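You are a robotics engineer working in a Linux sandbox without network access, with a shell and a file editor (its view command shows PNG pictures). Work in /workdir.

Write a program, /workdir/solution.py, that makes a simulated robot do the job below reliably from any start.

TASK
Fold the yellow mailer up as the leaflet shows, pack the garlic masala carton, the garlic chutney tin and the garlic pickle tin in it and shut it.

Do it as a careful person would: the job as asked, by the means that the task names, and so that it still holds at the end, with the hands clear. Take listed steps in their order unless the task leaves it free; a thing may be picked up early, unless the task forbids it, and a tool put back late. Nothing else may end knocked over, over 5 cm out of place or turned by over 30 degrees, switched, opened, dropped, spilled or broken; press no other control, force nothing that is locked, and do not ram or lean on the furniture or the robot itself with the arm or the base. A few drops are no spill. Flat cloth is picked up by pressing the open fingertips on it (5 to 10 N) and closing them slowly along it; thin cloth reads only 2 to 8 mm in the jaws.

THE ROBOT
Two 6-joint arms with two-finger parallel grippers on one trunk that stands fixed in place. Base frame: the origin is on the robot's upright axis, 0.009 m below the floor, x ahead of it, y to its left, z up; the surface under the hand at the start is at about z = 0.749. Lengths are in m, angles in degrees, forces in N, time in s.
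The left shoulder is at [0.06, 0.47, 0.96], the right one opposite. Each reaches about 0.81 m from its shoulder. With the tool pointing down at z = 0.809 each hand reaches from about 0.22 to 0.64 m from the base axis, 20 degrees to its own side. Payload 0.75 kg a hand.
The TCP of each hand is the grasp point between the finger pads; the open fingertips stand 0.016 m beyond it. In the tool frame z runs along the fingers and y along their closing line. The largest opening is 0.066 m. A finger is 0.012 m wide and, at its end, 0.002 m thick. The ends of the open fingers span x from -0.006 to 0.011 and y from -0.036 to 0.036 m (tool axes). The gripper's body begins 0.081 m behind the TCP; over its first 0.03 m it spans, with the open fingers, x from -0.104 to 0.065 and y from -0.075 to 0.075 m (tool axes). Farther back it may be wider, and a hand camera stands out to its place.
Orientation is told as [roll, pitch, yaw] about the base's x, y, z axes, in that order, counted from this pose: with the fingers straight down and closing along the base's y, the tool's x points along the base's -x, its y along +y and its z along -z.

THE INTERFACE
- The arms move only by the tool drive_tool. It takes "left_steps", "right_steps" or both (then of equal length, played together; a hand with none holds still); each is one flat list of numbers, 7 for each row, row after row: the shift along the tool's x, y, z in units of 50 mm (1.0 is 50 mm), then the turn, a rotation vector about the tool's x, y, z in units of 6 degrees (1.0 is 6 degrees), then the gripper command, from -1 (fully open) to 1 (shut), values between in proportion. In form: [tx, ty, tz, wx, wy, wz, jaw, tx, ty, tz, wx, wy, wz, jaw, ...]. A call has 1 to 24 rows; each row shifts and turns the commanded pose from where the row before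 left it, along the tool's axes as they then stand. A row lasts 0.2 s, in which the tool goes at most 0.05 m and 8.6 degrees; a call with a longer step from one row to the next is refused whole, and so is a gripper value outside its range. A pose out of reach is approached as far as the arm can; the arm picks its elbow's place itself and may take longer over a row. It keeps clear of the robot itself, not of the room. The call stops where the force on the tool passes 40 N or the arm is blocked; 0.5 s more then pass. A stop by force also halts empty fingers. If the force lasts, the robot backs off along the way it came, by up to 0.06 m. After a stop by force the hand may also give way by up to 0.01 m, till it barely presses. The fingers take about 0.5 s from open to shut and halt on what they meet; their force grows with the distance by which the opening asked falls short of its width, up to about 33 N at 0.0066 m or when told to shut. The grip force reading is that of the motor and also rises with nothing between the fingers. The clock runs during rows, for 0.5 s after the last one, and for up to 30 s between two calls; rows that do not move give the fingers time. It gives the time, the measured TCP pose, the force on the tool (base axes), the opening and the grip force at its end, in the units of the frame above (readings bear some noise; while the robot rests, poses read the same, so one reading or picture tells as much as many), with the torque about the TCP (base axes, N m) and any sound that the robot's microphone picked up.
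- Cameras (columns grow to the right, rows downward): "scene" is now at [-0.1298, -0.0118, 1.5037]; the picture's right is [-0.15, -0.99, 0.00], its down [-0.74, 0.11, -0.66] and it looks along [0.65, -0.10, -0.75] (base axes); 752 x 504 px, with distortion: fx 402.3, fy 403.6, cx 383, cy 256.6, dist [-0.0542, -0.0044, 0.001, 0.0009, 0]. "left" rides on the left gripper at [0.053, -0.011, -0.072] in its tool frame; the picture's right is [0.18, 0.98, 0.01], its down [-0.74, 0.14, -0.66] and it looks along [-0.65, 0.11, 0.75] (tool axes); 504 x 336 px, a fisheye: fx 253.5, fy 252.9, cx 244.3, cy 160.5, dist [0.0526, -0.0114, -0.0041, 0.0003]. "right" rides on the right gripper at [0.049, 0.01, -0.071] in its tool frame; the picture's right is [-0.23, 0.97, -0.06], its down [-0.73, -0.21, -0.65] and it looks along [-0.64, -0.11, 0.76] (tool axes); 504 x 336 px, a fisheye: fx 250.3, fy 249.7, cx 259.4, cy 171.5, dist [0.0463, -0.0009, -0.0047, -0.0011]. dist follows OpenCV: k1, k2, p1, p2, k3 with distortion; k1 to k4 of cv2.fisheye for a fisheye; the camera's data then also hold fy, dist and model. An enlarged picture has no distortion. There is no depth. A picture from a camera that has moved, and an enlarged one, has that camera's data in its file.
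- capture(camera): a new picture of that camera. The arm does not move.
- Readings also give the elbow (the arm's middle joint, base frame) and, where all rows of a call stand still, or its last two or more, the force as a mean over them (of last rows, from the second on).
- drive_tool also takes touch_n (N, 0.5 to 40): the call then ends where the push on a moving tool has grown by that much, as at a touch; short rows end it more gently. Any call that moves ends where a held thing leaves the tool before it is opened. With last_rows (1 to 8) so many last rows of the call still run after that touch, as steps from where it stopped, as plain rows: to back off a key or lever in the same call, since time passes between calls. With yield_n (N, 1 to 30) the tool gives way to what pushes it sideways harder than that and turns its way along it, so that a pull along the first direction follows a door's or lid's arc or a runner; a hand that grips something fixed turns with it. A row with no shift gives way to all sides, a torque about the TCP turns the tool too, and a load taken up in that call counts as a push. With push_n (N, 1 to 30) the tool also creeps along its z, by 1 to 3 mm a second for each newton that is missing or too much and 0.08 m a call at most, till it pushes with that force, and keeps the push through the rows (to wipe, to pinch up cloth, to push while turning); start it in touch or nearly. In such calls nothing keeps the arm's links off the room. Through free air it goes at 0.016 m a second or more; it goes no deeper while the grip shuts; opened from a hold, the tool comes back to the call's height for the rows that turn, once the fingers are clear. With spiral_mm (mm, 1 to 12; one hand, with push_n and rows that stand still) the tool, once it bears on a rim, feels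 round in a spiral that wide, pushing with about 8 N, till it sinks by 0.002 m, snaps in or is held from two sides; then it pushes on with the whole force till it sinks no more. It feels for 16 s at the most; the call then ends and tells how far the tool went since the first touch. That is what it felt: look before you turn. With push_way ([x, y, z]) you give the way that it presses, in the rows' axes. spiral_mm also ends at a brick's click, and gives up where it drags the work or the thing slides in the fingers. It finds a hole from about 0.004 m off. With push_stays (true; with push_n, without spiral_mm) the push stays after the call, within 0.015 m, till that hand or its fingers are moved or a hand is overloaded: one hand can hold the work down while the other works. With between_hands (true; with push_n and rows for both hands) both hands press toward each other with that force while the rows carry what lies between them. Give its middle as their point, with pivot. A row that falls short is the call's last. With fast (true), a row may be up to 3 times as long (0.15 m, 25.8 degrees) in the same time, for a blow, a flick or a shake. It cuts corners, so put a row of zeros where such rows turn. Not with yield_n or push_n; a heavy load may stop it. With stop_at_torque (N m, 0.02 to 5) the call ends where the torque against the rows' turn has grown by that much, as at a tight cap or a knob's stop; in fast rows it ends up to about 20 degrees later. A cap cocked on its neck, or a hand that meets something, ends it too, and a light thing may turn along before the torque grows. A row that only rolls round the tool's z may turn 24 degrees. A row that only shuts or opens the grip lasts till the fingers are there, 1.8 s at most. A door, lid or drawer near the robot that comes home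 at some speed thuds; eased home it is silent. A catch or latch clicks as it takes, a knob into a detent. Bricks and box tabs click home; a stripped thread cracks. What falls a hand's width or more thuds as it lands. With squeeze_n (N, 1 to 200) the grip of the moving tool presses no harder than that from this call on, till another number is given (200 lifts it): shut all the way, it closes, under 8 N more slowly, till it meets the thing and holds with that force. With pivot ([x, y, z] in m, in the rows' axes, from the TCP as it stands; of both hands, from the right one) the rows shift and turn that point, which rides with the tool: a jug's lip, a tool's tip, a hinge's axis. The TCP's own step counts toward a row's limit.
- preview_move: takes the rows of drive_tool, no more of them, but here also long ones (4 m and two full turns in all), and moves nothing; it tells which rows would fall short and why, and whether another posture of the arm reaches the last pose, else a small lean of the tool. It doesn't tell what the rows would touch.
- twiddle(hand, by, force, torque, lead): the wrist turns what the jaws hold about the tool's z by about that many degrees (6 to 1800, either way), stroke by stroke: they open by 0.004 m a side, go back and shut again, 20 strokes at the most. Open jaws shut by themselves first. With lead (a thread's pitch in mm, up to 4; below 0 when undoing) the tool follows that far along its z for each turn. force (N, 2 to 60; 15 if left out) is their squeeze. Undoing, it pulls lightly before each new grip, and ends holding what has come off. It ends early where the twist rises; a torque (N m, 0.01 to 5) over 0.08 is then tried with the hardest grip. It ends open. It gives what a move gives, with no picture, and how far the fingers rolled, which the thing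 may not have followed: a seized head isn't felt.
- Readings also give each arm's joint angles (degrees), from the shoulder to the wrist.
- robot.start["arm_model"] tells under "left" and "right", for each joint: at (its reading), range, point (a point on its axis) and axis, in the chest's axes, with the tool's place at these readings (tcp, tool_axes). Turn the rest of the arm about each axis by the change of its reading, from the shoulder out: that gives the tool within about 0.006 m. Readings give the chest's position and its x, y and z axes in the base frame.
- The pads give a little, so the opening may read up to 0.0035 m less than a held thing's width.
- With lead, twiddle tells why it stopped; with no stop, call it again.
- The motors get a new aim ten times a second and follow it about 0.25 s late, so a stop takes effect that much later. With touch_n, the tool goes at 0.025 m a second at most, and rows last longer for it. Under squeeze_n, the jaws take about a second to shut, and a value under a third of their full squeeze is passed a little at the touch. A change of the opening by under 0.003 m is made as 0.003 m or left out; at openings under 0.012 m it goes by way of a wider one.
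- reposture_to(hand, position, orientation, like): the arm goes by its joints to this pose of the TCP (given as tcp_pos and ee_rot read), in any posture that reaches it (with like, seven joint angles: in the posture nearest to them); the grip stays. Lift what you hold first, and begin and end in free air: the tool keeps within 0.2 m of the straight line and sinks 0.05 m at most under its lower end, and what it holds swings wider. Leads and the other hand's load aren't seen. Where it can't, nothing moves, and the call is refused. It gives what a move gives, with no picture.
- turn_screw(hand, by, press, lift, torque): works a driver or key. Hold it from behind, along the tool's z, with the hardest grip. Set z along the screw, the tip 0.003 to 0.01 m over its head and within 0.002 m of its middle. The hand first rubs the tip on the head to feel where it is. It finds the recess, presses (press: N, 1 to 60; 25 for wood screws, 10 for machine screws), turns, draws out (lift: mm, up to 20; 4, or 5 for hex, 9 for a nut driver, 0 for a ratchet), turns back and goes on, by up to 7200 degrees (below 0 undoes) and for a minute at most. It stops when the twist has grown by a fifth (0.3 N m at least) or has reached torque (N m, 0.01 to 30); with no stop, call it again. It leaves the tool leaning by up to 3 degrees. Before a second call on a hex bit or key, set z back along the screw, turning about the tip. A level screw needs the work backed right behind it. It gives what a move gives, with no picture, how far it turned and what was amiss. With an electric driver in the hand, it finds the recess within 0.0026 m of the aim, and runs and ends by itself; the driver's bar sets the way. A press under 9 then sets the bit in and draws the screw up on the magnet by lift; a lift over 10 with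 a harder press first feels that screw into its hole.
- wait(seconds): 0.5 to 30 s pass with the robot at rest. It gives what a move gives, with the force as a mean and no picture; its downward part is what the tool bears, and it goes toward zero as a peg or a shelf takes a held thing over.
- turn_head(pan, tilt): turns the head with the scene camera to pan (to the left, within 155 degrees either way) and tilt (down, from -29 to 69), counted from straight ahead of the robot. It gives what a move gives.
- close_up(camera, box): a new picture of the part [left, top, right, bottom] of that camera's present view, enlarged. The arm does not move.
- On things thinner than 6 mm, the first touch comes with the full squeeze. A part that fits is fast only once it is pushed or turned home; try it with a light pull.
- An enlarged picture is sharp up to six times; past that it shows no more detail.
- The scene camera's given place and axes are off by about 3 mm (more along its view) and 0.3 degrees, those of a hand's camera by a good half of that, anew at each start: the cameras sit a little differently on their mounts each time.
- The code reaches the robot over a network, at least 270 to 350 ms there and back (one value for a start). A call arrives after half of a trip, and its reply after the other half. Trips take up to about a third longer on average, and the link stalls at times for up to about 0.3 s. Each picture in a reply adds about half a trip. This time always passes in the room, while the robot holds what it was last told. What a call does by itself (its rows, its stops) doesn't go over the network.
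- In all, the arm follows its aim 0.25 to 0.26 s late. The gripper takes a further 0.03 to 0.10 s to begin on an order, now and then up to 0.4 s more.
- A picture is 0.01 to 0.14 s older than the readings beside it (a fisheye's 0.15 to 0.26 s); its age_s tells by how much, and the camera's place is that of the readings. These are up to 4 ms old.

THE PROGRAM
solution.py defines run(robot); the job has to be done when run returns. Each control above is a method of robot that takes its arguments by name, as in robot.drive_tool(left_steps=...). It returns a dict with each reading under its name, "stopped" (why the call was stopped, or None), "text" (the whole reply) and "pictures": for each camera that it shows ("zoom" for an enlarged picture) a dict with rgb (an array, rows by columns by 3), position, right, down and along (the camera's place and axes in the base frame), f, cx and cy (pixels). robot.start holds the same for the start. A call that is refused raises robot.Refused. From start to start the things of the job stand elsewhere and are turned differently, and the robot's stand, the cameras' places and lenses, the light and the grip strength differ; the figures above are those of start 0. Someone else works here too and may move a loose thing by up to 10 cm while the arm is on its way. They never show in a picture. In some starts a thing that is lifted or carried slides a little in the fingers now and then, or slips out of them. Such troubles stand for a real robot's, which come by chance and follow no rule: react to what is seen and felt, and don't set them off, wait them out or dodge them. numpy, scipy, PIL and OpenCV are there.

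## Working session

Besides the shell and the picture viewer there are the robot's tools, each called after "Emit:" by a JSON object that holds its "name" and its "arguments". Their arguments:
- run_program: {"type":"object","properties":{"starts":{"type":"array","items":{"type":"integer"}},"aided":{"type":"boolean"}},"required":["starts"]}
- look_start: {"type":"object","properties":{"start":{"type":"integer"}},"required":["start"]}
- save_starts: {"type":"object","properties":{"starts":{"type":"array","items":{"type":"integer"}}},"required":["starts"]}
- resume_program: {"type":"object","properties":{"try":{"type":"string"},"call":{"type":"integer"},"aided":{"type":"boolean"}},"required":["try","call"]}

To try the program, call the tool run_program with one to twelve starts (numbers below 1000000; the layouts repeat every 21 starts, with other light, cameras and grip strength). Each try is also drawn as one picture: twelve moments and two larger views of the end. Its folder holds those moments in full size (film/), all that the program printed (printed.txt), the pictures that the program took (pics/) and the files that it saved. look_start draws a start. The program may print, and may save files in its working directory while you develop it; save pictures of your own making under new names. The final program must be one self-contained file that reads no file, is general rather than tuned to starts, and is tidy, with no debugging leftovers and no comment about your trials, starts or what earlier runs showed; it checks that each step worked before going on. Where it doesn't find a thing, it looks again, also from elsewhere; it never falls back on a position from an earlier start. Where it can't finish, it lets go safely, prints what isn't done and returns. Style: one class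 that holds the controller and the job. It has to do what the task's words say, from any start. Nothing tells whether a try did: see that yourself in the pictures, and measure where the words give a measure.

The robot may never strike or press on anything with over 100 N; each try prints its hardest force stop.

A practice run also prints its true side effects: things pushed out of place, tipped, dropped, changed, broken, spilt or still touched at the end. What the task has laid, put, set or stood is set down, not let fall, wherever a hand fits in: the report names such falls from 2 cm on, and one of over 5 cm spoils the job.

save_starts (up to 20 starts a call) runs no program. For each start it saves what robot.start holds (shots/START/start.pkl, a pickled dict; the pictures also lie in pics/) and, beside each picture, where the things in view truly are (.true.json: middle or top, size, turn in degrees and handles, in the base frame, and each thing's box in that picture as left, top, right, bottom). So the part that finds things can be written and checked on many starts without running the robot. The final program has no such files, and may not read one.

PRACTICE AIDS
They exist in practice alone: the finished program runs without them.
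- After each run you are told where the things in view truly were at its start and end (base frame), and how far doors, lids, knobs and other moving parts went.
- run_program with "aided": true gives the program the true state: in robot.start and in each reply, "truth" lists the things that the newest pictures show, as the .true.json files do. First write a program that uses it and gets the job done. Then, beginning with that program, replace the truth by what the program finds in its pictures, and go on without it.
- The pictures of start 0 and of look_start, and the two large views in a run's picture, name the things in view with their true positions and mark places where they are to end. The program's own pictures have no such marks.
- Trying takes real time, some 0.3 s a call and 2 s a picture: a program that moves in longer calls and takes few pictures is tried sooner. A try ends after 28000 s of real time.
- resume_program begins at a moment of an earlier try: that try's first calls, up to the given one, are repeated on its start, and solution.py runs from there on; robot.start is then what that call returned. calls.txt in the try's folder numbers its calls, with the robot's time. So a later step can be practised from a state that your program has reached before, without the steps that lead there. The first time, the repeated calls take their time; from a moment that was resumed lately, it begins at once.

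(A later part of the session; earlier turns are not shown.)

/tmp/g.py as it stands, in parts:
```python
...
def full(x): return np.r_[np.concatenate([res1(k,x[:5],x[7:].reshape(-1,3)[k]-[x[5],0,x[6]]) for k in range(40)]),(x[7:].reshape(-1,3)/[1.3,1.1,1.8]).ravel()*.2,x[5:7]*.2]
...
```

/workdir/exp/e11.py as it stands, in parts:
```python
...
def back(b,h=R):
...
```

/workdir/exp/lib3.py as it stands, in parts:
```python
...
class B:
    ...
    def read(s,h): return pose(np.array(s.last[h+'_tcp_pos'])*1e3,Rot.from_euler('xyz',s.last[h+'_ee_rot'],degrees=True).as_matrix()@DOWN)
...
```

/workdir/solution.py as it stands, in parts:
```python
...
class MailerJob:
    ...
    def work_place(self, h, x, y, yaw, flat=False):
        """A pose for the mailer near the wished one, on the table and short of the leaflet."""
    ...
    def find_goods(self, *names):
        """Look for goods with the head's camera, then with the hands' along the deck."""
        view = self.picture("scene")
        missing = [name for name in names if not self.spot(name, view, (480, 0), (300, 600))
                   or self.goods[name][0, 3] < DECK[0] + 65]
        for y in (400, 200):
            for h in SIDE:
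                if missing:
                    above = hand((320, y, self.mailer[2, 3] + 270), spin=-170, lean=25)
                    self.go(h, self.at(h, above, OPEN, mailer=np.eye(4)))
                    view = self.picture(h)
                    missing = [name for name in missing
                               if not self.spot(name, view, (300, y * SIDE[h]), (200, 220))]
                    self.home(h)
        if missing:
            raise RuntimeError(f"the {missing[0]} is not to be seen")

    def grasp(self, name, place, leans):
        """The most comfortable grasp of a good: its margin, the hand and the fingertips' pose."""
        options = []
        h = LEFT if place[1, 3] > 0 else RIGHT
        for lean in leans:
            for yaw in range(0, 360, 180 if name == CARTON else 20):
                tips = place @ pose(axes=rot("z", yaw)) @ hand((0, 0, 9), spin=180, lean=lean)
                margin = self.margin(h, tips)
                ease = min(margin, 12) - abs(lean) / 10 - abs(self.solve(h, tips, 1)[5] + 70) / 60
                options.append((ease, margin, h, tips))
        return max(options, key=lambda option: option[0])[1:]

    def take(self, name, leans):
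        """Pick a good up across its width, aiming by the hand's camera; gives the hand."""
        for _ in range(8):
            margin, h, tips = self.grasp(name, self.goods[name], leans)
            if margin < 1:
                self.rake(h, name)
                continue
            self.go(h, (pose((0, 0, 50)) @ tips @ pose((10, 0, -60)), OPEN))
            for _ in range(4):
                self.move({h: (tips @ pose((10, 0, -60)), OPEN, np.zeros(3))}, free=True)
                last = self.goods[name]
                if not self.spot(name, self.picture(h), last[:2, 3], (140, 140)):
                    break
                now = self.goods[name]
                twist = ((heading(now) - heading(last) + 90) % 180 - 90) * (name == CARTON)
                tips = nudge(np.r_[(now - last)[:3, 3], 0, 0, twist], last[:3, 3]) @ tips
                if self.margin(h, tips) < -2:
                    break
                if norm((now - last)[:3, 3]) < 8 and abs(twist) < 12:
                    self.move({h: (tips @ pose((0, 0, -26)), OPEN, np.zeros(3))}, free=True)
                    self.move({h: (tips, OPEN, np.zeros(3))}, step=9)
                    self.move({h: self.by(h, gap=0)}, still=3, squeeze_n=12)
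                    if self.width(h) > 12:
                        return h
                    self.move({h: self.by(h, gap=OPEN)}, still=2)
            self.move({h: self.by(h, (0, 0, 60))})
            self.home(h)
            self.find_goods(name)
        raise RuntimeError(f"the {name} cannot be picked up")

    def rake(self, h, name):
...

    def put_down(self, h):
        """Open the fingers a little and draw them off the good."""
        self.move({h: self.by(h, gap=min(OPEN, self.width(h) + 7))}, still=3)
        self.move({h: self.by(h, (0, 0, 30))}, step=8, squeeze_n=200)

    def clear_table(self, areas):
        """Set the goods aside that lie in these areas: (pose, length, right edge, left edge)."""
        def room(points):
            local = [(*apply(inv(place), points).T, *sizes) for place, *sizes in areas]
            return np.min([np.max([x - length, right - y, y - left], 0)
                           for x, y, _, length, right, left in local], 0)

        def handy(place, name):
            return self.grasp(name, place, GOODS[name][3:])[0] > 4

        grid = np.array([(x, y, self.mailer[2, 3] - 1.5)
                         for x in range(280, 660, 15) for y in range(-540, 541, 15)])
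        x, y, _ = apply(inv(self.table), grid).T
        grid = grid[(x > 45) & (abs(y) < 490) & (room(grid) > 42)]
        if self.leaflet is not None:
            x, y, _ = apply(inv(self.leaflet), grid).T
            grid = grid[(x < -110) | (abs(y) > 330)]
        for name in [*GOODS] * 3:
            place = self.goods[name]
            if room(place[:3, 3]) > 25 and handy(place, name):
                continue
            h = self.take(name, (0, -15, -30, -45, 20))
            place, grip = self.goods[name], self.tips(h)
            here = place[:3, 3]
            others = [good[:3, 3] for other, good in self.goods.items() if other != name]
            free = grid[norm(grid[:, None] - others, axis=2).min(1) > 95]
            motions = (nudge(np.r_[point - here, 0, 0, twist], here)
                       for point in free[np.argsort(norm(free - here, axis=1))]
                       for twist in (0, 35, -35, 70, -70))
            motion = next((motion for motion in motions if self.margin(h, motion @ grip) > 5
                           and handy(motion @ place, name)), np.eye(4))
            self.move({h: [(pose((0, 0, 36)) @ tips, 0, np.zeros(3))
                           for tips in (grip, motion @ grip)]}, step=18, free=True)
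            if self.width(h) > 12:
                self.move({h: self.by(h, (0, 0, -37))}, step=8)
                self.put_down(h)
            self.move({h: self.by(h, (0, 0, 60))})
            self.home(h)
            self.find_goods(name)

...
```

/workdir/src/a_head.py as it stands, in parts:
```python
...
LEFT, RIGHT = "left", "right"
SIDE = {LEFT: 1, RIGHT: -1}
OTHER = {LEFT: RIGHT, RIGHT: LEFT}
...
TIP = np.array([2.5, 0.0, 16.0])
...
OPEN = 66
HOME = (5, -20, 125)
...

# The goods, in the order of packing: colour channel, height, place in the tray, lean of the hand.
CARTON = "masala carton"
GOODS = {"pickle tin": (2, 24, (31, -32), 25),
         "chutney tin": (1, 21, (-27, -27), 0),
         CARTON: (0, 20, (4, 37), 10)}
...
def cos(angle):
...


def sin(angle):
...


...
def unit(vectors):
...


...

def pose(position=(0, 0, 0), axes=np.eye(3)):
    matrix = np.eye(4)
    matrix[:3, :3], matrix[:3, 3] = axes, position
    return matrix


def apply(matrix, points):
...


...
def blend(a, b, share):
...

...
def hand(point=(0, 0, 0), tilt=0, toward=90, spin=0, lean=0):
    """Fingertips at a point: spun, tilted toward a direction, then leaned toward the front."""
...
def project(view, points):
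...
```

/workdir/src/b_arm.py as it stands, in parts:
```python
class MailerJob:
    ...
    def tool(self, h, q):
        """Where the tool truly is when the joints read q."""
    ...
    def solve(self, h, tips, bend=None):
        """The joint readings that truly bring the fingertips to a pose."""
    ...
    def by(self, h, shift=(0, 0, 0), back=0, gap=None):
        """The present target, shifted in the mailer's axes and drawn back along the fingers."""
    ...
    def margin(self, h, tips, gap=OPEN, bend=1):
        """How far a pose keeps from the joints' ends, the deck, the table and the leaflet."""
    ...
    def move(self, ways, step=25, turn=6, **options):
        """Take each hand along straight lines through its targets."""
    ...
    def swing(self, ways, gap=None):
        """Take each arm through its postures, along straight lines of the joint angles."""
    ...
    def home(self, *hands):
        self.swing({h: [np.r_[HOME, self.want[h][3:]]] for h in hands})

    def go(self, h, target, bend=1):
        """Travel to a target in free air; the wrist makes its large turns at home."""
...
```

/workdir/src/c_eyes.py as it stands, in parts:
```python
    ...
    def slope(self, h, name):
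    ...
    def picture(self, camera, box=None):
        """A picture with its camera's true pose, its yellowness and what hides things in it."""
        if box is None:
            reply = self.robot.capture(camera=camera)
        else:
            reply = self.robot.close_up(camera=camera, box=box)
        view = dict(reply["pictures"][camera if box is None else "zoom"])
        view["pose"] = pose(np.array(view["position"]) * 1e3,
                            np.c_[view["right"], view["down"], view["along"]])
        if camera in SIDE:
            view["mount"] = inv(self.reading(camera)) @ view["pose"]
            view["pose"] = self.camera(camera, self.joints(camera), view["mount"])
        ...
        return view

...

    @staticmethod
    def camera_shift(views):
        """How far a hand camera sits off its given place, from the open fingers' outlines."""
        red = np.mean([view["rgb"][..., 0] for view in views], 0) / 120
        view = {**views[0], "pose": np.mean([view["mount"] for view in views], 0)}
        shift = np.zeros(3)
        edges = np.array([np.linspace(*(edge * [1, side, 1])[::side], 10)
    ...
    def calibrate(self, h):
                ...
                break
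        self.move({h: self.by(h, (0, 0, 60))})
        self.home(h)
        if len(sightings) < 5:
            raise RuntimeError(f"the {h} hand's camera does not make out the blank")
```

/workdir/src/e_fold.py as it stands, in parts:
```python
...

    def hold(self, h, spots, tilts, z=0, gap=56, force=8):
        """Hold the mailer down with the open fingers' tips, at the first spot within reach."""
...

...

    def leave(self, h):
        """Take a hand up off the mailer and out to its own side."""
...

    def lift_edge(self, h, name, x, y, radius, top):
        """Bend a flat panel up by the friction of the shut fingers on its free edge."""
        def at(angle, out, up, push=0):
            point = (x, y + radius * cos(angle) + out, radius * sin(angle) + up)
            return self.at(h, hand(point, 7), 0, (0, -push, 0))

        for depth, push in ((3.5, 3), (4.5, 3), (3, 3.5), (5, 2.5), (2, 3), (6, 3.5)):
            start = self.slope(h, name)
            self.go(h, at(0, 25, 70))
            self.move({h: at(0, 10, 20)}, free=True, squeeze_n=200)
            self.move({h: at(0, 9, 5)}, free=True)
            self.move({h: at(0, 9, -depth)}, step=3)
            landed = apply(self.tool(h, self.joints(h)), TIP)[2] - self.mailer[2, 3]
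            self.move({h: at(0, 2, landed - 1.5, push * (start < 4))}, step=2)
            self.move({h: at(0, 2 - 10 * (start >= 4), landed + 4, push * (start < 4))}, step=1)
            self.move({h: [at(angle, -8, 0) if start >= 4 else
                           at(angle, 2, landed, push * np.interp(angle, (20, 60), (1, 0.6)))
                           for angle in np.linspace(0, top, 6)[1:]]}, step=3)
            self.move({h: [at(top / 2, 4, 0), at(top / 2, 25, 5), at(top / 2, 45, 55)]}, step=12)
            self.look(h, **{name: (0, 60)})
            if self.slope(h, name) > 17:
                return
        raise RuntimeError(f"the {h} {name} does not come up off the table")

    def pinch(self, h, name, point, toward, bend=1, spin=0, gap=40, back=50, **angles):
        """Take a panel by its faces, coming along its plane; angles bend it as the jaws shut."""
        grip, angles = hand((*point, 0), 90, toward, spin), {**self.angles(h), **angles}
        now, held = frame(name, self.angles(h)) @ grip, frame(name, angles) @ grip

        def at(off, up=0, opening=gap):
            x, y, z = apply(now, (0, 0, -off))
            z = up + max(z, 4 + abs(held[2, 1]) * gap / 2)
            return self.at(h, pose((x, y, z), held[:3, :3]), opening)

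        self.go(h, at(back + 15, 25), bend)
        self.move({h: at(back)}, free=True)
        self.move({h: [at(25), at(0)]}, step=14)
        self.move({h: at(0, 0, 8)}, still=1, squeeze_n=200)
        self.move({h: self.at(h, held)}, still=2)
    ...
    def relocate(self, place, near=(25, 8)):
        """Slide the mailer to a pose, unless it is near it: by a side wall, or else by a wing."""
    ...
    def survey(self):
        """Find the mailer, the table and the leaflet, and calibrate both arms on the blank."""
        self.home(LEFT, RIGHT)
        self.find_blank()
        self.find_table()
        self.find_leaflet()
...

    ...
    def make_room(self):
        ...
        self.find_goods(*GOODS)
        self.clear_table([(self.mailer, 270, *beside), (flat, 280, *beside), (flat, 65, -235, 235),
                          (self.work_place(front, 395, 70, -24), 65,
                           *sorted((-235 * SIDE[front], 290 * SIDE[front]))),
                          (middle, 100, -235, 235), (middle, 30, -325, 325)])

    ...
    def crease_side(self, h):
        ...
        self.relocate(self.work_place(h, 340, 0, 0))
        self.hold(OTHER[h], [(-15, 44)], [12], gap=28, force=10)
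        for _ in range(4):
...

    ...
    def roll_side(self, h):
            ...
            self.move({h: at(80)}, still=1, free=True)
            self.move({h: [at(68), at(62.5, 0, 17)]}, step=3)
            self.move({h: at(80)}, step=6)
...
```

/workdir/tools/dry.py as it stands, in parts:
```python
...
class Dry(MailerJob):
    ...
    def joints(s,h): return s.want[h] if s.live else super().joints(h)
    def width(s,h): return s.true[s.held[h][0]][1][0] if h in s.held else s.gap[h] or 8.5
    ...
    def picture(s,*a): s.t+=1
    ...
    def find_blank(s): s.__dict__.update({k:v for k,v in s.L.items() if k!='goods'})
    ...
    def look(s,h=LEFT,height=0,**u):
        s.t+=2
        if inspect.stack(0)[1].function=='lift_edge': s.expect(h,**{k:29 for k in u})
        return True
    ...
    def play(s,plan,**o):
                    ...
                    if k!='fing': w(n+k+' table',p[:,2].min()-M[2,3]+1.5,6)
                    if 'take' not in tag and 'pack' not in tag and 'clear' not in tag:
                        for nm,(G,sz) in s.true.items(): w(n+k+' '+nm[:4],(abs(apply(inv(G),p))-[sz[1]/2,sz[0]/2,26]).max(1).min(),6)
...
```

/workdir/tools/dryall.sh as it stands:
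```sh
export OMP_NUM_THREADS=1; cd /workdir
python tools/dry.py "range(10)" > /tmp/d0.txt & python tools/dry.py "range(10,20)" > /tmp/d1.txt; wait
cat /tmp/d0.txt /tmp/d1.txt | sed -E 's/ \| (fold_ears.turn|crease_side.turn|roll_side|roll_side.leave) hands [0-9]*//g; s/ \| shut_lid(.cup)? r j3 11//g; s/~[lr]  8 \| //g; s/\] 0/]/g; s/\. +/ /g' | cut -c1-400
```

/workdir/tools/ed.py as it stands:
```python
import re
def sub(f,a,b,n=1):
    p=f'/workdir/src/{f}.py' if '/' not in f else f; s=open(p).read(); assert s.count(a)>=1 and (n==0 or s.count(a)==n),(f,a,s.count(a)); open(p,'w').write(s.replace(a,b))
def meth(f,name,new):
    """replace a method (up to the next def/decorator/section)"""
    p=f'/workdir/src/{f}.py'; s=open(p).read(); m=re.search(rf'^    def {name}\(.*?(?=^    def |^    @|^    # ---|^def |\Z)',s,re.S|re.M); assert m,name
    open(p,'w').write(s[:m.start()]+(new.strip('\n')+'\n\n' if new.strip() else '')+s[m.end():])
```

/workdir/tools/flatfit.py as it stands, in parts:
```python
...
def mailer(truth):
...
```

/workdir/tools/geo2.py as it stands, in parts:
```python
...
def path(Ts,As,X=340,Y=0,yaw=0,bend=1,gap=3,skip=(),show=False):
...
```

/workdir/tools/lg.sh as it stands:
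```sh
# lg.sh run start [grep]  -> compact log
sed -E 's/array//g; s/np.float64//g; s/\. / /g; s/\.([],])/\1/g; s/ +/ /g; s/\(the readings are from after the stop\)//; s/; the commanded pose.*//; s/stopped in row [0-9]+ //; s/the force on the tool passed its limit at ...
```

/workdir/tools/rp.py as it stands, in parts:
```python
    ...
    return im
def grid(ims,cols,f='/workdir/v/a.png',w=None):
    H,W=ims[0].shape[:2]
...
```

```bash
cd /workdir && cat > /tmp/e.py <<'E'
import sys; sys.path.insert(0,'tools')
from ed import *
sub('d_goods','''        view = self.picture("scene")
        missing =''','''        self.home(LEFT, RIGHT)
        view = self.picture("scene")
        missing =''')
sub('b_arm','''        self.swing({h: [np.r_[HOME, self.want[h][3:]]] for h in hands})
''','''        away = [h for h in hands if norm(self.want[h][:3] - HOME) > 1]
        if away:
            self.swing({h: [np.r_[HOME, self.want[h][3:]]] for h in away})
''')
sub('d_goods','''            self.move({h: self.by(h, (0, 0, 60))})
            self.home(h)
            self.find_goods(name)''','''            self.move({h: self.by(h, (0, 0, 60))})
            self.find_goods(name)''',2)
sub('d_goods','''        self.home(h)
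        self.find_goods(name)

    def put_down''','''        self.find_goods(name)

    def put_down''')
sub('d_goods','def clear_table(self, areas):','def set_aside(self, names, areas):')
sub('d_goods','for name in [*GOODS] * 3:','for name in [*names] * 3:')
sub('e_fold','''        self.clear_table([(self.mailer, 270, *beside), (flat, 280, *beside), (flat, 65, -235, 235),
                          (self.work_place(front, 395, 70, -24), 65,
                           *sorted((-235 * SIDE[front], 290 * SIDE[front]))),
                          (middle, 100, -235, 235), (middle, 30, -325, 325)])''','''        self.set_aside(GOODS, [
            (self.mailer, 270, *beside), (flat, 280, *beside), (flat, 65, -235, 235),
            (self.work_place(front, 395, 70, -24), 65,
             *sorted((-235 * SIDE[front], 290 * SIDE[front]))),
            (middle, 999, -235, 235), (middle, 30, -325, 325)])''')
meth('d_goods','pack','''
    def stow(self, h, name):
        """Set the held good down in the tray, where the wings and the flap will miss it."""
        def at(x, y, z):
            return self.mailer @ hand((x, y, z + 10.5), spin=180, lean=lean), 0, np.zeros(3)

        _, _, (ahead, side), lean = GOODS[name]
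        half, taken = self.width(h) / 2 + 1, self.by(h)
        self.move({h: self.by(h, (0, 0, 80))})
        lifted = self.want[h]
        self.swing({h: [self.solve(h, at(-25, 280 * SIDE[h], 85)[0])]})
        if not self.look():
            self.swing({h: [lifted]})
            self.move({h: taken}, step=10)
            self.put_down(h)
            return self.move({h: self.by(h, (0, 0, 60))})
        y = side * (58 - half)
        land, stay = {1: (52 - half, 60 - half), 0: (4, 4), -1: (half - 58, half - 51)}[ahead]
        if self.has_good(h):
            self.move({h: [at(-20, y, 85), at(np.clip(land, -20, 12), y, 70), at(land, y, 33)]},
                      step=20, free=True)
        if self.has_good(h):
            self.move({h: [at(land, y, -1), at(stay, y, -1)]}, step=5)
            self.put_down(h)
        self.move({h: self.by(h, (-12, 0, 65))})
        self.leave(h)
        return self.look()

    def pack(self, name):
        for _ in range(5):
            self.relocate(self.work_place(LEFT, 345, 0, 0))
            self.find_goods(name)
            if (abs(apply(inv(self.mailer), self.goods[name][:3, 3]))[:2] < [55, 80]).all():
                return
            self.set_aside([name], [(self.mailer, 999, -225, 225)])
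            self.stow(self.take(name, GOODS[name][3:]), name)
        raise RuntimeError(f"the {name} is not in the mailer")
''')
sub('d_goods','self.width(h) > 12','self.has_good(h)',0)
sub('d_goods','''    def put_down(self, h):''','''    def has_good(self, h):
        return self.width(h) > 12

    def put_down(self, h):''')
sub('a_head','(31, -32)','(1, -1)'); sub('a_head','(-27, -27)','(-1, -1)'); sub('a_head','(4, 37)','(0, 1)')
sub('a_head','place in the tray','corner of the tray')
meth('e_fold','lift_edge','''
    def lift_edge(self, h, name, x, y, radius, top):
        """Bend a flat panel up by the friction of the shut fingers on its free edge.

        The other hand, which holds the mailer down, pushes back.
        """
        def at(angle, out, up, push=0):
            tips = self.at(h, hand((x, y + radius * cos(angle) + out, radius * sin(angle) + up), 7))
            return tips[0], 0, push * unit((holder - tips[0])[:3, 3] * [1, 1, 0])

        def stroke(way, step):
            self.move({h: way, other: [(holder, self.gap[other], press - 0.8 * force)
                                       for _, _, force in way]}, step)

        other = OTHER[h]
        holder, press = self.tips(other), self.force[other]
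        for depth, push in ((3.5, 3.5), (4.5, 4), (3, 4.5), (5, 3), (2, 4), (4, 5), (3, 3), (5, 4)):
            start = self.slope(h, name)
            self.go(h, at(0, 25, 70))
            self.move({h: at(0, 10, 20)}, free=True, squeeze_n=200)
            self.move({h: at(0, 9, 5)}, free=True)
            self.move({h: at(0, 9, -depth)}, step=3)
            landed = apply(self.tool(h, self.joints(h)), TIP)[2] - self.mailer[2, 3]
            angles = np.linspace(0, top, 6)[1:]
            if start < 4:
                stroke([at(0, 2, landed - 1, push)], 2)
                stroke([at(0, 0, landed + 4, push)], 1)
                stroke([at(angle, min(angle / 20, 2), landed,
                           np.interp(angle, (14, 30, 60), (push, 2.7, 1.8))) for angle in angles], 3)
            else:
                stroke([at(0, 2, landed - 1), at(0, -8, landed + 4)], 1.5)
                stroke([at(angle, -8, 0) for angle in angles], 3)
            stroke([at(top / 2, 4, 0), at(top / 2, 25, 5), at(top / 2, 45, 55)], 12)
            self.look(h, **{name: (0, 60)})
            if self.slope(h, name) > 17:
                return
        raise RuntimeError(f"the {h} {name} does not come up off the table")
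''')
sub('e_fold','z=0, gap=56, force=8)','z=0, gap=56, force=11)')
sub('e_fold',', gap=28, force=10)',', gap=28)')
sub('e_fold','self.move({h: [at(68), at(62.5, 0, 17)]}, step=3)','self.move({h: [at(68, y=93.5), at(62.5, 0, 21, 93.5)]}, step=3, still=4)')
E
python /tmp/e.py; sed -i "s/'clear' not in tag/'aside' not in tag/" tools/dry.py; bash tools/dryall.sh
```

```text
0 1328s [347 -0.] c->[625 285.] | m->[ 415 -435.] | pack.take.go l j3 11,l j2 3 | pack.take l j3 20 | shut_lid.cup r j3 18
1 1370s [345 0.] p->[ 520 -330.] | c->[535 375.] | raise_wall.pinch.go r roll 6
2 1379s [345 0.] c->[ 610 -285.] | m->[ 535 -375.]
3 1382s [345 0.] p->[ 505 -390.] | c->[ 400 -435.] | m->[340 375.] | raise_wall.pinch.go l roll 4 | raise_wall.pinch l roll 5
4 1430s [345 0.] c->[ 610 -285.] | m->[ 401 -194.] | raise_wall.lift_edge.stroke r fing masa -1 | raise_wall.turn r rail masa 3 | fold_ears.pinch r cam masa 4 | fold_ears.turn r cam masa 5,hands 20,r fing masa -2 | fold_ears.hold r fing masa -2 | fold_ears.leave r fing masa -2
5 1345s [345 0.] c->[610 285.] | raise_wall.pinch r rail masa 4
6 1370s [345 0.] p->[ 610 -285.] | m->[ 550 -375.]
7 1399s [345 0.] c->[ 610 -285.] | m->[ 432 -348.] | raise_wall.turn r d405 masa 3
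8 1460s [345 0.] p->[385 375.] | RAKE masala carton 0 | make_room.set_aside.take r roll -5,r sing 0 | m->[ 576 -180.]
9 1449s [345 0.] c->[ 610 -285.] | m->[ 477 -107.]
10 1362s [345 0.] p->[ 535 -375.] | c->[ 610 -285.]
11 1375s [345 0.] p->[ 655 -285.] | m->[310 375.]
12 1406s [345 0.] p->[ 445 -375.] | c->[490 405.] | make_room.set_aside r roll -5 | m->[ 520 -450.]
13 1398s [345 0.] p->[ 610 -285.] | c->[ 565 -375.] | m->[385 420.]
14 1384s [345 0.] p->[ 430 -420.] | c->[ 535 -375.] | crease_side.turn l sing 12,hands 21,r sing 12
15 1367s [345 0.] p->[ 370 -375.] | c->[565 360.] | raise_wall.pinch.go r roll 6 | raise_wall.turn r rail masa 5
16 1460s [345 0.] p->[ 610 -285.] | c->[ 460 -211.] | m->[355 405.]
17 1393s [345 0.] p->[ 430 -420.] | c->[ 340 -465.] | m->[505 330.] | crease_side.turn l sing 12,hands 21,r sing 12
18 1372s [345 0.] p->[295 375.] | m->[ 520 -390.]
19 1363s [345 0.] p->[ 430 -330.] | c->[ 580 -345.] | raise_wall.pinch.go r roll 6
```

```bash
cd /workdir && cat > tools/park.py <<'E'
import sys; S=eval(sys.argv[1]); sys.argv=['x','[]']; exec(open('/workdir/tools/dry.py').read())
ims=[]
for i in S:
    d=Dry(i); d.survey(); im=np.full((330,660,3),255,np.uint8); P=lambda p:(int(330-p[1]/2),int(400-p[0]/2))
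    def sa(names,areas):
        for x in range(220,720,15):
            for y in range(-600,601,15):
                p=np.array([x,y,d.mailer[2,3]-1.5]); r=min(max(u[0]-l,a-u[1],u[1]-b) for M,l,a,b in areas for u in [apply(inv(M),p)]); t=apply(inv(d.table),p); L=apply(inv(d.leaflet),p)
                c=(200,200,200) if not(t[0]>45 and abs(t[1])<490) else (0,200,255) if r<42 else (255,0,255) if not(L[0]<-110 or abs(L[1])>330) else (0,160,0) if d.grasp('chutney tin',pose(p),[0])[0]>4 else (255,150,0) if d.grasp('pickle tin',pose(p),[25])[0]>4 else (0,0,0)
                cv2.circle(im,P(p),2,c,-1)
    d.set_aside=sa; d.make_room()
    for n,(G,sz) in d.true.items(): cv2.circle(im,P(G[:3,3]),12,(0,0,255),2); cv2.line(im,P(G[:3,3]),P(apply(G,(40,0,0))),(0,0,255),2*(n==CARTON)+1)
    cv2.putText(im,str(i),(5,25),0,1,(0,0,0)); ims.append(im)
cv2.imwrite('/workdir/v/a.png',np.vstack([np.hstack(ims[i:i+2]) for i in range(0,len(ims),2)]))
E
OMP_NUM_THREADS=1 python tools/park.py "[4,8,9,16]" && echo ok
```

```text
ok
```

View /workdir/v/a.png

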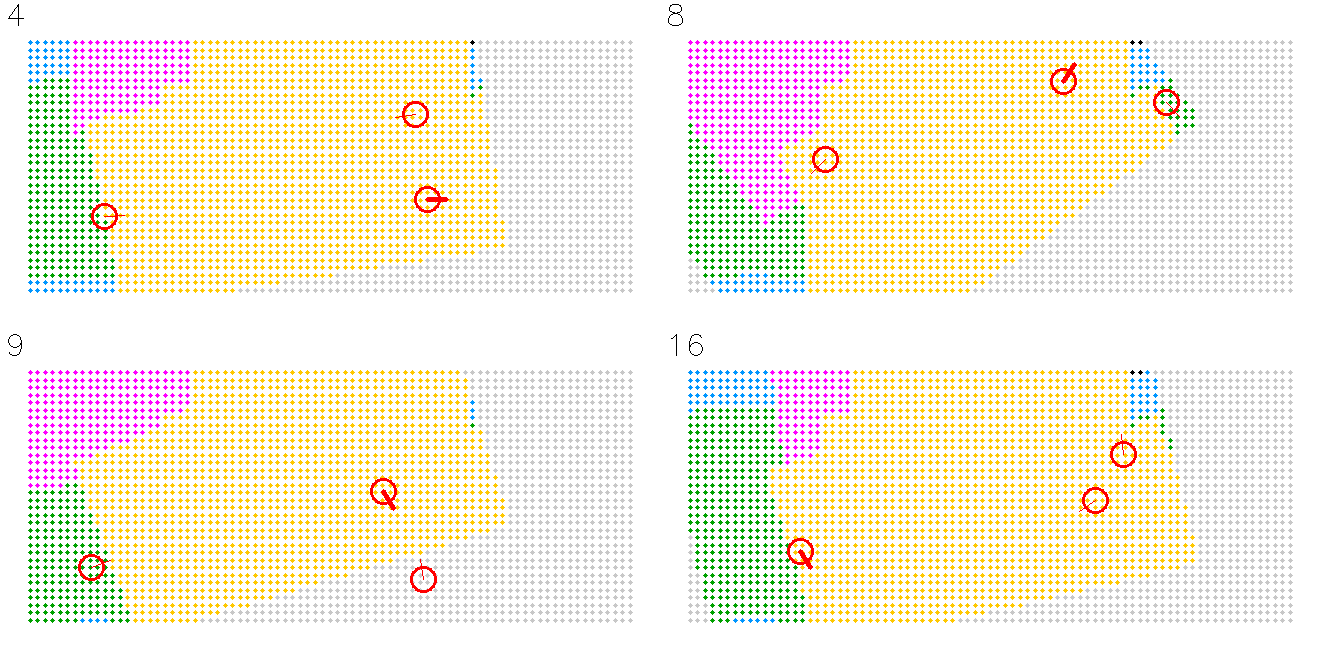

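```bash
cd /workdir && cat > tools/tab.py <<'E'
import sys; S=eval(sys.argv[1]); sys.argv=['x','[]']; exec(open('/workdir/tools/dry.py').read())
ims=[]
for i in S:
    d=Dry(i); d.find_blank(); v=dict(d.start['pictures']['scene']); v['pose']=pose(np.array(v['position'])*1e3,np.c_[v['right'],v['down'],v['along']])
    X,Y=np.mgrid[900:100:-5,800:-800:-5]; px=project(v,np.dstack([X,Y,X*0+d.mailer[2,3]])).astype(np.float32); im=cv2.remap(v['rgb'][...,::-1].copy(),px[...,0],px[...,1],1)
    P=lambda p:(int((800-p[1])/5),int((900-p[0])/5))
    cv2.polylines(im,[np.array([P(apply(d.table,p)) for p in((600,490,0),(0,490,0),(0,-490,0),(600,-490,0))])],False,(0,0,255))
    cv2.putText(im,str(i),(5,15),0,.5,(0,255,0)); ims.append(im)
cv2.imwrite('/workdir/v/a.png',np.vstack([np.hstack(ims[i:i+4]) for i in range(0,len(ims),4)]))
E
OMP_NUM_THREADS=1 python tools/tab.py "range(20)" && echo ok
```

```text
ok
```

View /workdir/v/a.png

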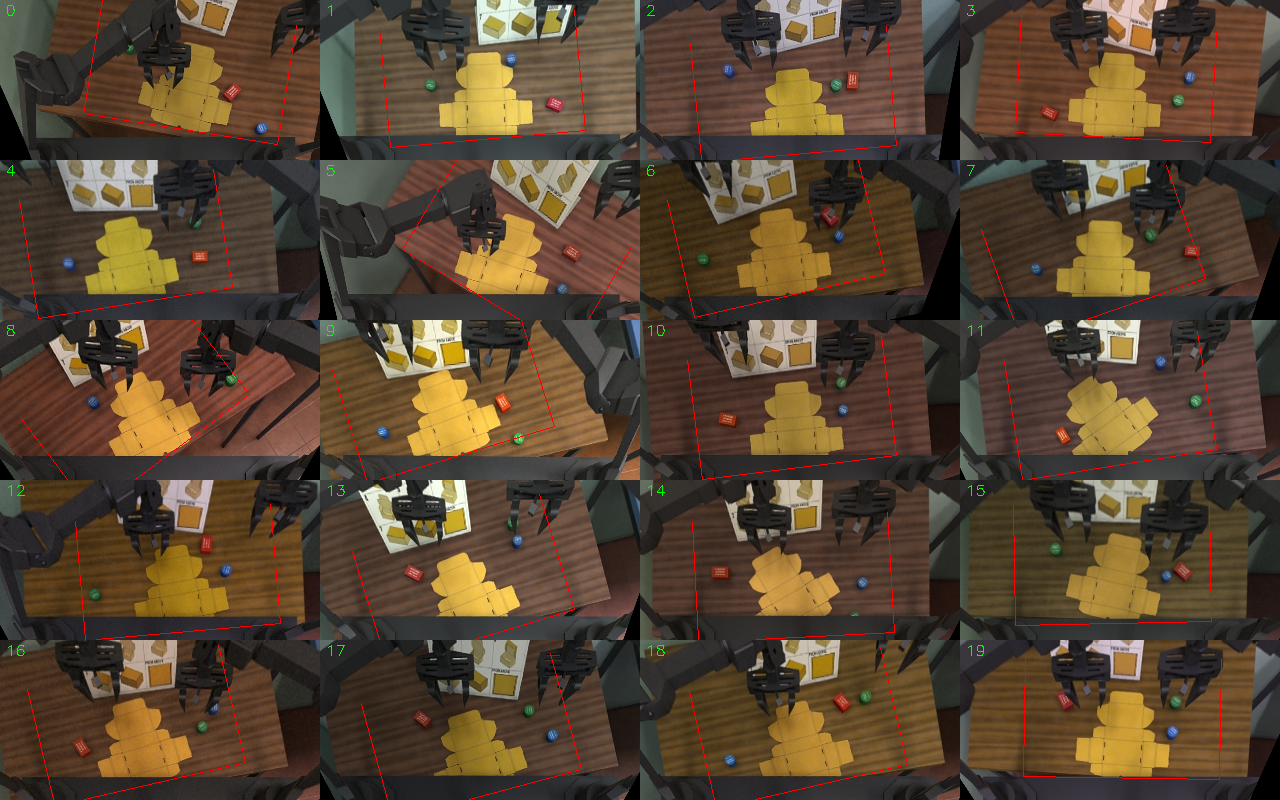

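```bash
cd /workdir && cat > /tmp/e.py <<'E'
import sys; sys.path.insert(0,'tools')
from ed import *
sub('d_goods','(abs(y) < 490)','(abs(y + 40) < 560)')
sub('d_goods','.min(1) > 95','.min(1) > 90')
sub('d_goods','range(280, 660, 15)','range(280, 690, 15)')
E
python /tmp/e.py; bash tools/dryall.sh
```

```text
0 1328s [347 -0.] c->[625 285.] | m->[ 415 -435.] | pack.take.go l j3 11,l j2 3 | pack.take l j3 20 | shut_lid.cup r j3 18
1 1370s [345 0.] p->[ 520 -330.] | c->[535 375.] | raise_wall.pinch.go r roll 6
2 1379s [345 0.] c->[ 610 -285.] | m->[ 535 -375.]
3 1382s [345 0.] p->[ 505 -390.] | c->[ 400 -435.] | m->[340 375.] | raise_wall.pinch.go l roll 4 | raise_wall.pinch l roll 5
4 1363s [345 0.] c->[ 610 -285.] | m->[ 460 -405.]
5 1345s [345 0.] c->[610 285.] | raise_wall.pinch r rail masa 4
6 1384s [345 0.] p->[ 610 -285.] | m->[ 670 -360.]
7 1357s [345 0.] c->[ 610 -285.] | m->[ 460 -405.]
8 1391s [345 0.] p->[385 375.] | RAKE masala carton 0 | make_room.set_aside.take r roll -5,r sing 0 | m->[ 670 -405.]
9 1386s [345 0.] c->[ 430 -420.] | m->[ 610 -285.]
10 1367s [345 0.] p->[ 610 -285.] | c->[ 580 -375.]
11 1375s [345 0.] p->[ 670 -285.] | m->[310 375.]
12 1406s [345 0.] p->[ 445 -375.] | c->[430 420.] | make_room.set_aside r roll -5 | m->[ 520 -450.]
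13 1396s [345 0.] p->[ 610 -285.] | c->[ 640 -375.] | m->[385 420.]
14 1382s [345 0.] p->[ 430 -420.] | make_room.set_aside r roll 5 | make_room.set_aside.put_down r roll 5 | c->[ 325 -465.] | crease_side.turn l sing 12,hands 21,r sing 12
15 1367s [345 0.] p->[ 370 -375.] | c->[565 360.] | raise_wall.pinch.go r roll 6 | raise_wall.turn r rail masa 5
16 1395s [345 0.] p->[ 610 -285.] | c->[ 535 -375.] | m->[355 405.]
17 1392s [345 0.] p->[ 430 -420.] | c->[ 535 -435.] | m->[505 330.] | crease_side.turn l sing 12,hands 21,r sing 12
18 1372s [345 0.] p->[295 375.] | m->[ 535 -390.]
19 1363s [345 0.] p->[ 430 -330.] | c->[ 580 -345.] | raise_wall.pinch.go r roll 6
```

```bash
cd /workdir && cat > /tmp/e.py <<'E'
import sys; sys.path.insert(0,'tools')
from ed import *
sub('d_goods','''                margin = self.margin(h, tips)
''','''                margin = min(self.margin(h, tips), self.margin(h, self.before(tips, 40)))
''')
sub('d_goods','''    def grasp(self, name, place, leans):''','''    @staticmethod
    def before(tips, up=0):
        """The pose from which a grasp is aimed."""
        return pose((0, 0, up)) @ tips @ pose((10, 0, -60))

    def grasp(self, name, place, leans):''')
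sub('d_goods','(pose((0, 0, 50)) @ tips @ pose((10, 0, -60)), OPEN)','(self.before(tips, 40), OPEN)')
sub('d_goods','(tips @ pose((10, 0, -60)), OPEN, np.zeros(3))','(self.before(tips), OPEN, np.zeros(3))')
sub('d_goods','''            motion = next((motion for motion in motions if self.margin(h, motion @ grip) > 5
                           and handy(motion @ place, name)), np.eye(4))''','''            motion = next((motion for motion in motions
                           if all(self.margin(h, blend(grip, motion @ grip, share)) > 5 * share
                                  for share in np.arange(1, 0, -0.1))
                           and handy(motion @ place, name)), np.eye(4))''')
E
python /tmp/e.py; bash tools/dryall.sh | cut -c1-200
```

```text
0 1326s [347 -0.] c->[610 285.] | m->[ 415 -435.] | shut_lid.cup r j3 18
1 1369s [345 0.] p->[ 520 -330.] | c->[535 375.] | raise_wall.pinch.go r roll 6
2 1378s [345 0.] c->[ 610 -285.] | m->[ 535 -375.]
3 1382s [345 0.] p->[ 505 -390.] | c->[ 400 -435.] | m->[340 375.] | raise_wall.pinch.go l roll 4 | raise_wall.pinch l roll 5
4 1363s [345 0.] c->[ 610 -285.] | m->[ 460 -405.]
5 1345s [345 0.] c->[610 285.] | raise_wall.pinch r rail masa 4
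6 1383s [345 0.] p->[ 610 -285.] | m->[ 670 -360.]
7 1358s [345 0.] c->[ 610 -285.] | m->[ 460 -405.]
8 1390s [345 0.] p->[385 375.] | RAKE masala carton 0 | make_room.set_aside.take r roll -5,r sing 0 | m->[ 670 -405.]
9 1385s [345 0.] c->[ 430 -420.] | m->[ 610 -285.]
10 1366s [345 0.] p->[ 610 -285.] | c->[ 580 -375.]
11 1374s [345 0.] p->[ 670 -285.] | m->[310 375.]
12 1389s [345 0.] p->[ 445 -375.] | c->[430 420.] | m->[ 520 -450.]
13 1397s [345 0.] p->[ 610 -285.] | c->[ 640 -375.] | m->[385 420.]
14 1382s [345 0.] p->[ 430 -420.] | make_room.set_aside r roll 5 | make_room.set_aside.put_down r roll 5 | c->[ 325 -465.] | crease_side.turn l sing 12,hands 21,r sing 12
15 1368s [345 0.] p->[ 370 -375.] | c->[565 360.] | raise_wall.pinch.go r roll 6 | raise_wall.turn r rail masa 5
16 1394s [345 0.] p->[ 610 -285.] | c->[ 535 -375.] | m->[355 405.]
17 1394s [345 0.] p->[ 430 -420.] | c->[ 535 -435.] | m->[505 330.] | crease_side.turn l sing 12,hands 21,r sing 12
18 1372s [345 0.] p->[295 375.] | m->[ 535 -390.]
19 1362s [345 0.] p->[ 430 -330.] | c->[ 580 -345.] | raise_wall.pinch.go r roll 6
```

```bash
cd /workdir && cat > /tmp/e.py <<'E'
import sys; sys.path.insert(0,'tools')
from ed import *
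sub('d_goods','''                margin = min(self.margin(h, tips), self.margin(h, self.before(tips, 40)))
''','''                margin = min(self.margin(h, stage)
                             for stage in (tips, self.before(tips), self.before(tips, 40)))
''')
E
python /tmp/e.py; OMP_NUM_THREADS=1 python tools/dry.py "[8]" | cut -c1-300; python tools/build.py cheat snap trace=stow,fold_wing,fold_flap,shut_lid from=051_start3:9
```

```text
8 1390s [345.   0.] ~l  8 | ~r  8 | p->[385. 375.] 0 | RAKE masala carton 0 | make_room.set_aside.take r roll -5,r sing 0 | m->[ 670. -405.] 0 | fold_ears.turn hands 20 | crease_side.turn hands 21 | roll_side hands 17 | roll_side.leave hands 24 | shut_lid r j3 11
resume 051_start3 call 390
```

Emit:
{"name": "resume_program", "arguments": {"try": "051_start3", "call": 390, "aided": true}}

```text
start 3: the program ran to its end; ended at 1381 s after 275 calls; force stops 0; side effects: none; picture: runs/052_start3/film.png
truly, at the start (base frame, m): yellow mailer middle [0.341, 0.027, 0.741], turned -94.0 degrees; garlic masala carton middle [0.335, 0.349, 0.75], turned -116.0 degrees; yellow mailer inside top [0.345, 0.027, 0.743], turned -94.0 degrees; garlic chutney tin middle [0.393, -0.288, 0.749], turned -113.0 degrees; garlic pickle tin middle [0.505, -0.345, 0.751], turned 167.0 degrees; yellow mailer left outer wall middle [0.35, 0.157, 0.741], turned to 0.0 degrees (shut 90.0, open 0.0); yellow mailer left wall top middle [0.353, 0.192, 0.741], turned to 0.0 degrees (shut 90.0, open 0.0); yellow mailer left front ear middle [0.258, 0.156, 0.741], turned to -0.0 degrees (shut 90.0, open 0.0); yellow mailer right inner wall middle [0.328, -0.171, 0.741], turned to 0.0 degrees (shut 90.0, open 0.0); yellow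 mailer right wall top middle [0.33, -0.137, 0.741], turned to 0.0 degrees (shut 90.0, open 0.0); yellow mailer front wall middle [0.249, 0.034, 0.741], turned to 0.0 degrees (shut 90.0, open 0.0); yellow mailer left back ear middle [0.441, 0.143, 0.741], turned to 0.0 degrees (shut 90.0, open 0.0); yellow mailer right outer wall middle [0.332, -0.102, 0.741], turned to 0.0 degrees (shut 90.0, open 0.0); yellow mailer left inner wall middle [0.355, 0.226, 0.741], turned to 0.0 degrees (shut 90.0, open 0.0); yellow mailer back wall middle [0.434, 0.021, 0.741], turned to -0.0 degrees (shut 90.0, open 0.0); yellow mailer right front ear middle [0.241, -0.089, 0.741], turned to -0.0 degrees (shut 90.0, open 0.0)
truly, at the end (base frame, m): yellow mailer middle [0.354, -0.005, 0.741], turned -74.0 degrees; garlic masala carton middle [0.347, 0.03, 0.753], turned -163.0 degrees; garlic pickle tin middle [0.391, -0.028, 0.754], turned -118.0 degrees; yellow mailer right wall top middle [0.38, -0.096, 0.805], turned to 82.6 degrees (shut 90.0, open 0.0); yellow mailer right front ear middle [0.347, -0.106, 0.772], turned to 89.5 degrees (shut 90.0, open 0.0); yellow mailer right outer wall middle [0.381, -0.099, 0.773], turned to 89.6 degrees (shut 90.0, open 0.0); yellow mailer right inner wall middle [0.379, -0.092, 0.774], turned to 96.6 degrees (shut 90.0, open 0.0); yellow mailer right lid wing middle [0.378, -0.088, 0.779], turned to 89.1 degrees (shut 90.0, open 0.0); yellow mailer right back ear middle [0.412, -0.087, 0.771], turned to 89.6 degrees (shut 90.0, open 0.0); yellow mailer front wall middle [0.294, -0.022, 0.773], turned to 89.2 degrees (shut 90.0, open 0.0); yellow mailer tuck flap middle [0.298, -0.021, 0.772], turned to 90.2 degrees (shut 90.0, open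 0.0); yellow mailer lid middle [0.354, -0.004, 0.802], turned to 90.9 degrees (shut 90.0, open 0.0)
truly, parts that move: yellow mailer left outer wall turns from 90 (shut) to 0 (open) degrees: 0 at the start, -1.1 to 90.4 on the way, 89.6 at the end; yellow mailer left wall top turns from 90 (shut) to 0 (open) degrees: 0 at the start, 0 to 97.9 on the way, 82.4 at the end; yellow mailer left front ear turns from 90 (shut) to 0 (open) degrees: -0 at the start, -14 to 136.3 on the way, 89.5 at the end; yellow mailer right inner wall turns from 90 (shut) to 0 (open) degrees: 0 at the start, -1.7 to 108.2 on the way, 96.6 at the end; yellow mailer right wall top turns from 90 (shut) to 0 (open) degrees: 0 at the start, 0 to 98.5 on the way, 82.6 at the end; yellow mailer front wall turns from 90 (shut) to 0 (open) degrees: 0 at the start, -0.3 to 142.9 on the way, 89.2 at the end; yellow mailer left back ear turns from 90 (shut) to 0 (open) degrees: 0 at the start, -23.3 to 134.5 on the way, 89.5 at the end; yellow mailer right outer wall turns from 90 (shut) to 0 (open) degrees: 0 at the start, -2.3 to 89.9 on the way, 89.6 at the end
```

```bash
cd /workdir && cat > /tmp/t.py <<'E'
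import sys; sys.argv=['x','[]']; exec(open('/workdir/tools/dry.py').read())
class D(Dry):
    def take(s,n,leans):
        h=super().take(n,leans); t=s.tips(h); print(n,s.goods[n][:2,3],[s.solve(h,x) for x in(t,s.before(t),s.before(t,40))]); return h
d=D(8); d.survey(); d.make_room()
E
OMP_NUM_THREADS=1 python /tmp/t.py
```

```text
pickle tin [482. 329.] [array([ 19.,  37.,  96.,  -0.,  46., -66.]), array([ 18.,  29.,  97.,  -0.,  54., -67.]), array([ 18.,  25.,  95.,  -0.,  60., -67.])]
masala carton [ 576. -180.] [array([  36.,   59.,   55.,  -22.,   61., -100.]), array([  37.,   52.,   56.,  -21.,   66., -101.]), array([  37.,   49.,   54.,  -20.,   71., -103.])]
```

```bash
cd /workdir; bash tools/lg.sh 052 3 'spot|look|!!|STEP|pinch ' | grep -v ' > ' | sed -E 's/ [LR](be|fe|o|t|i)[0-9]+(\([0-9]+!*\))?//g' | cut -c1-170
```

```text
390 0s STEP packing the pickle tin
392 908s spot pack:3.find_goods:4 pickle tin [535 -375 0] true [536 -378 751 166 0]
396 918s spot pack:7.take:11 pickle tin [533 -375 0] true [536 -378 751 166 0]
404 929s look pack:7.stow:10 True met0.75 M[337.7 1.4 739.8 0.1] err[-4.3 0.4 -1.2 0.1] b90 f91
419 950s look pack:7.stow:25 True met0.75 M[337.1 1.3 739.8 0.2] err[-4.9 0.3 -1.2 0.2] b89 f91(89)
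421 954s spot pack:3.find_goods:4 pickle tin [375 -29 45] true [371 -30 754 -134 0]
421 954s STEP packing the chutney tin
422 954s spot pack:3.find_goods:4 chutney tin [430 -423 0] true [431 -425 749 -113 0]
425 959s spot pack:7.take:11 chutney tin [429 -422 0] true [431 -425 749 -113 0]
433 971s look pack:7.stow:10 True met0.73 M[337.2 1.3 739.8 0.3] err[-4.8 0.3 -1.2 0.3] b89 f91(89)
448 991s look pack:7.stow:25 True met0.71 M[337.3 1.4 739.8 0.3] err[-4.7 0.4 -1.2 0.3] b90 f91(89)
450 995s spot pack:3.find_goods:4 chutney tin [330 -29 90] true [317 -30 752 -12 0]
450 995s STEP packing the masala carton
451 995s spot pack:3.find_goods:4 masala carton [329 379 65] true [332 379 750 -116 0]
454 1000s spot pack:7.take:11 masala carton [326 378 64] true [332 379 750 -116 0]
462 1012s look pack:7.stow:10 True met0.74 M[337.1 1.3 739.8 0.3] err[-4.9 0.3 -1.2 0.3] b89 f91(89)
477 1032s look pack:7.stow:25 True met0.68 M[337 1.4 739.8 0.2] err[-5 0.4 -1.2 0.2] b89 f92(89)
479 1036s spot pack:3.find_goods:4 masala carton [348 38 180] true [344 37 753 -180 0]
479 1036s STEP folding the left wing
483 1046s look fold_wing:1.relocate:7.grab_wall:7 True met0.70 M[337 1.4 739.8 0.2] err[-5 0.4 -1.2 0.2] b89 f92(89)
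492 1056s look fold_wing:1.relocate:7.grab_wall:13 True met0.72 M[337.1 1.6 739.8 0.4] err[-3.9 0.6 -1.2 0.4] b90 f91(89)
501 1067s look fold_wing:1.relocate:17 False met0.70 M[350.2 -4.8 739.8 -1.7] err[-3.8 0.2 -1.2 0.3] b90 f91(89)
505 1078s look fold_wing:2.grab_wall:7 True met0.70 M[350.1 -4.7 739.8 -1.7] err[-3.9 0.3 -1.2 0.3] b90 f91(89)
514 1088s look fold_wing:2.grab_wall:13 True met0.73 M[350.3 -3.6 739.8 -1.9] err[-3.7 0.4 -1.2 0.1] b90 f91(89)
525 1108s pinch left wing True 1.8
538 1143s look fold_wing:8 True met0.70 M[348.6 -3.5 739.8 -1.6] err[-4.4 0.5 -1.2 0.4] b89 f92(89) k-10 Lw87
544 1152s STEP folding the right wing
547 1154s look fold_wing:1.relocate:7.grab_wall:7 True met0.69 M[348.6 -2.5 739.8 -1.4] err[-4.4 0.5 -1.2 0.6] b89 f91(89) k-10(-11) Lw87
556 1164s look fold_wing:1.relocate:7.grab_wall:13 True met0.70 M[348.8 -1 739.8 -1.8] err[-4.2 0 -2.2 0.2] b90 f91(89) k-10 Lw87
565 1175s look fold_wing:1.relocate:17 True met0.77 M[355.2 -0.3 739.8 14.5] err[-3.8 0.7 -1.2 0.5] b90 f90 k-9(-11) Lw88
569 1185s look fold_wing:2.grab_wall:7 True met0.74 M[355 -0.4 739.8 14.6] err[-4 0.6 -1.2 0.6] b90 f91 k-9 Lw88
578 1195s look fold_wing:2.grab_wall:13 True met0.70 M[355.6 -0.2 739.8 14.6] err[-2.4 0.8 -1.2 0.6] b90 f90 l-3(-1) k-10 Lw88
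589 1214s pinch right wing True 1.8
602 1249s look fold_wing:8 True met0.68 M[355.5 0.1 739.8 15.1] err[-3.5 1.1 -1.2 0.1] b91 f90 l-3 k-16 Lw89(87) Rw89
602 1249s STEP folding the tuck flap
613 1268s pinch right flap True 1.8
625 1295s look fold_flap:6 True met0.68 M[356.9 1 739.8 16.1] err[-3.1 1 -1.2 0.1] b93(90) f90 k51 Lw89(87) Rw89
625 1295s STEP shutting the lid
629 !! shut_lid:9 None None clock: 1308.6
655 1361s look shut_lid:22 True met0.61 M[351.7 -6.1 739.8 16.6] err[-2.3 -1.1 -1.2 0.6] b90 f89 l93 k90 Lw89 Rw89 R
```

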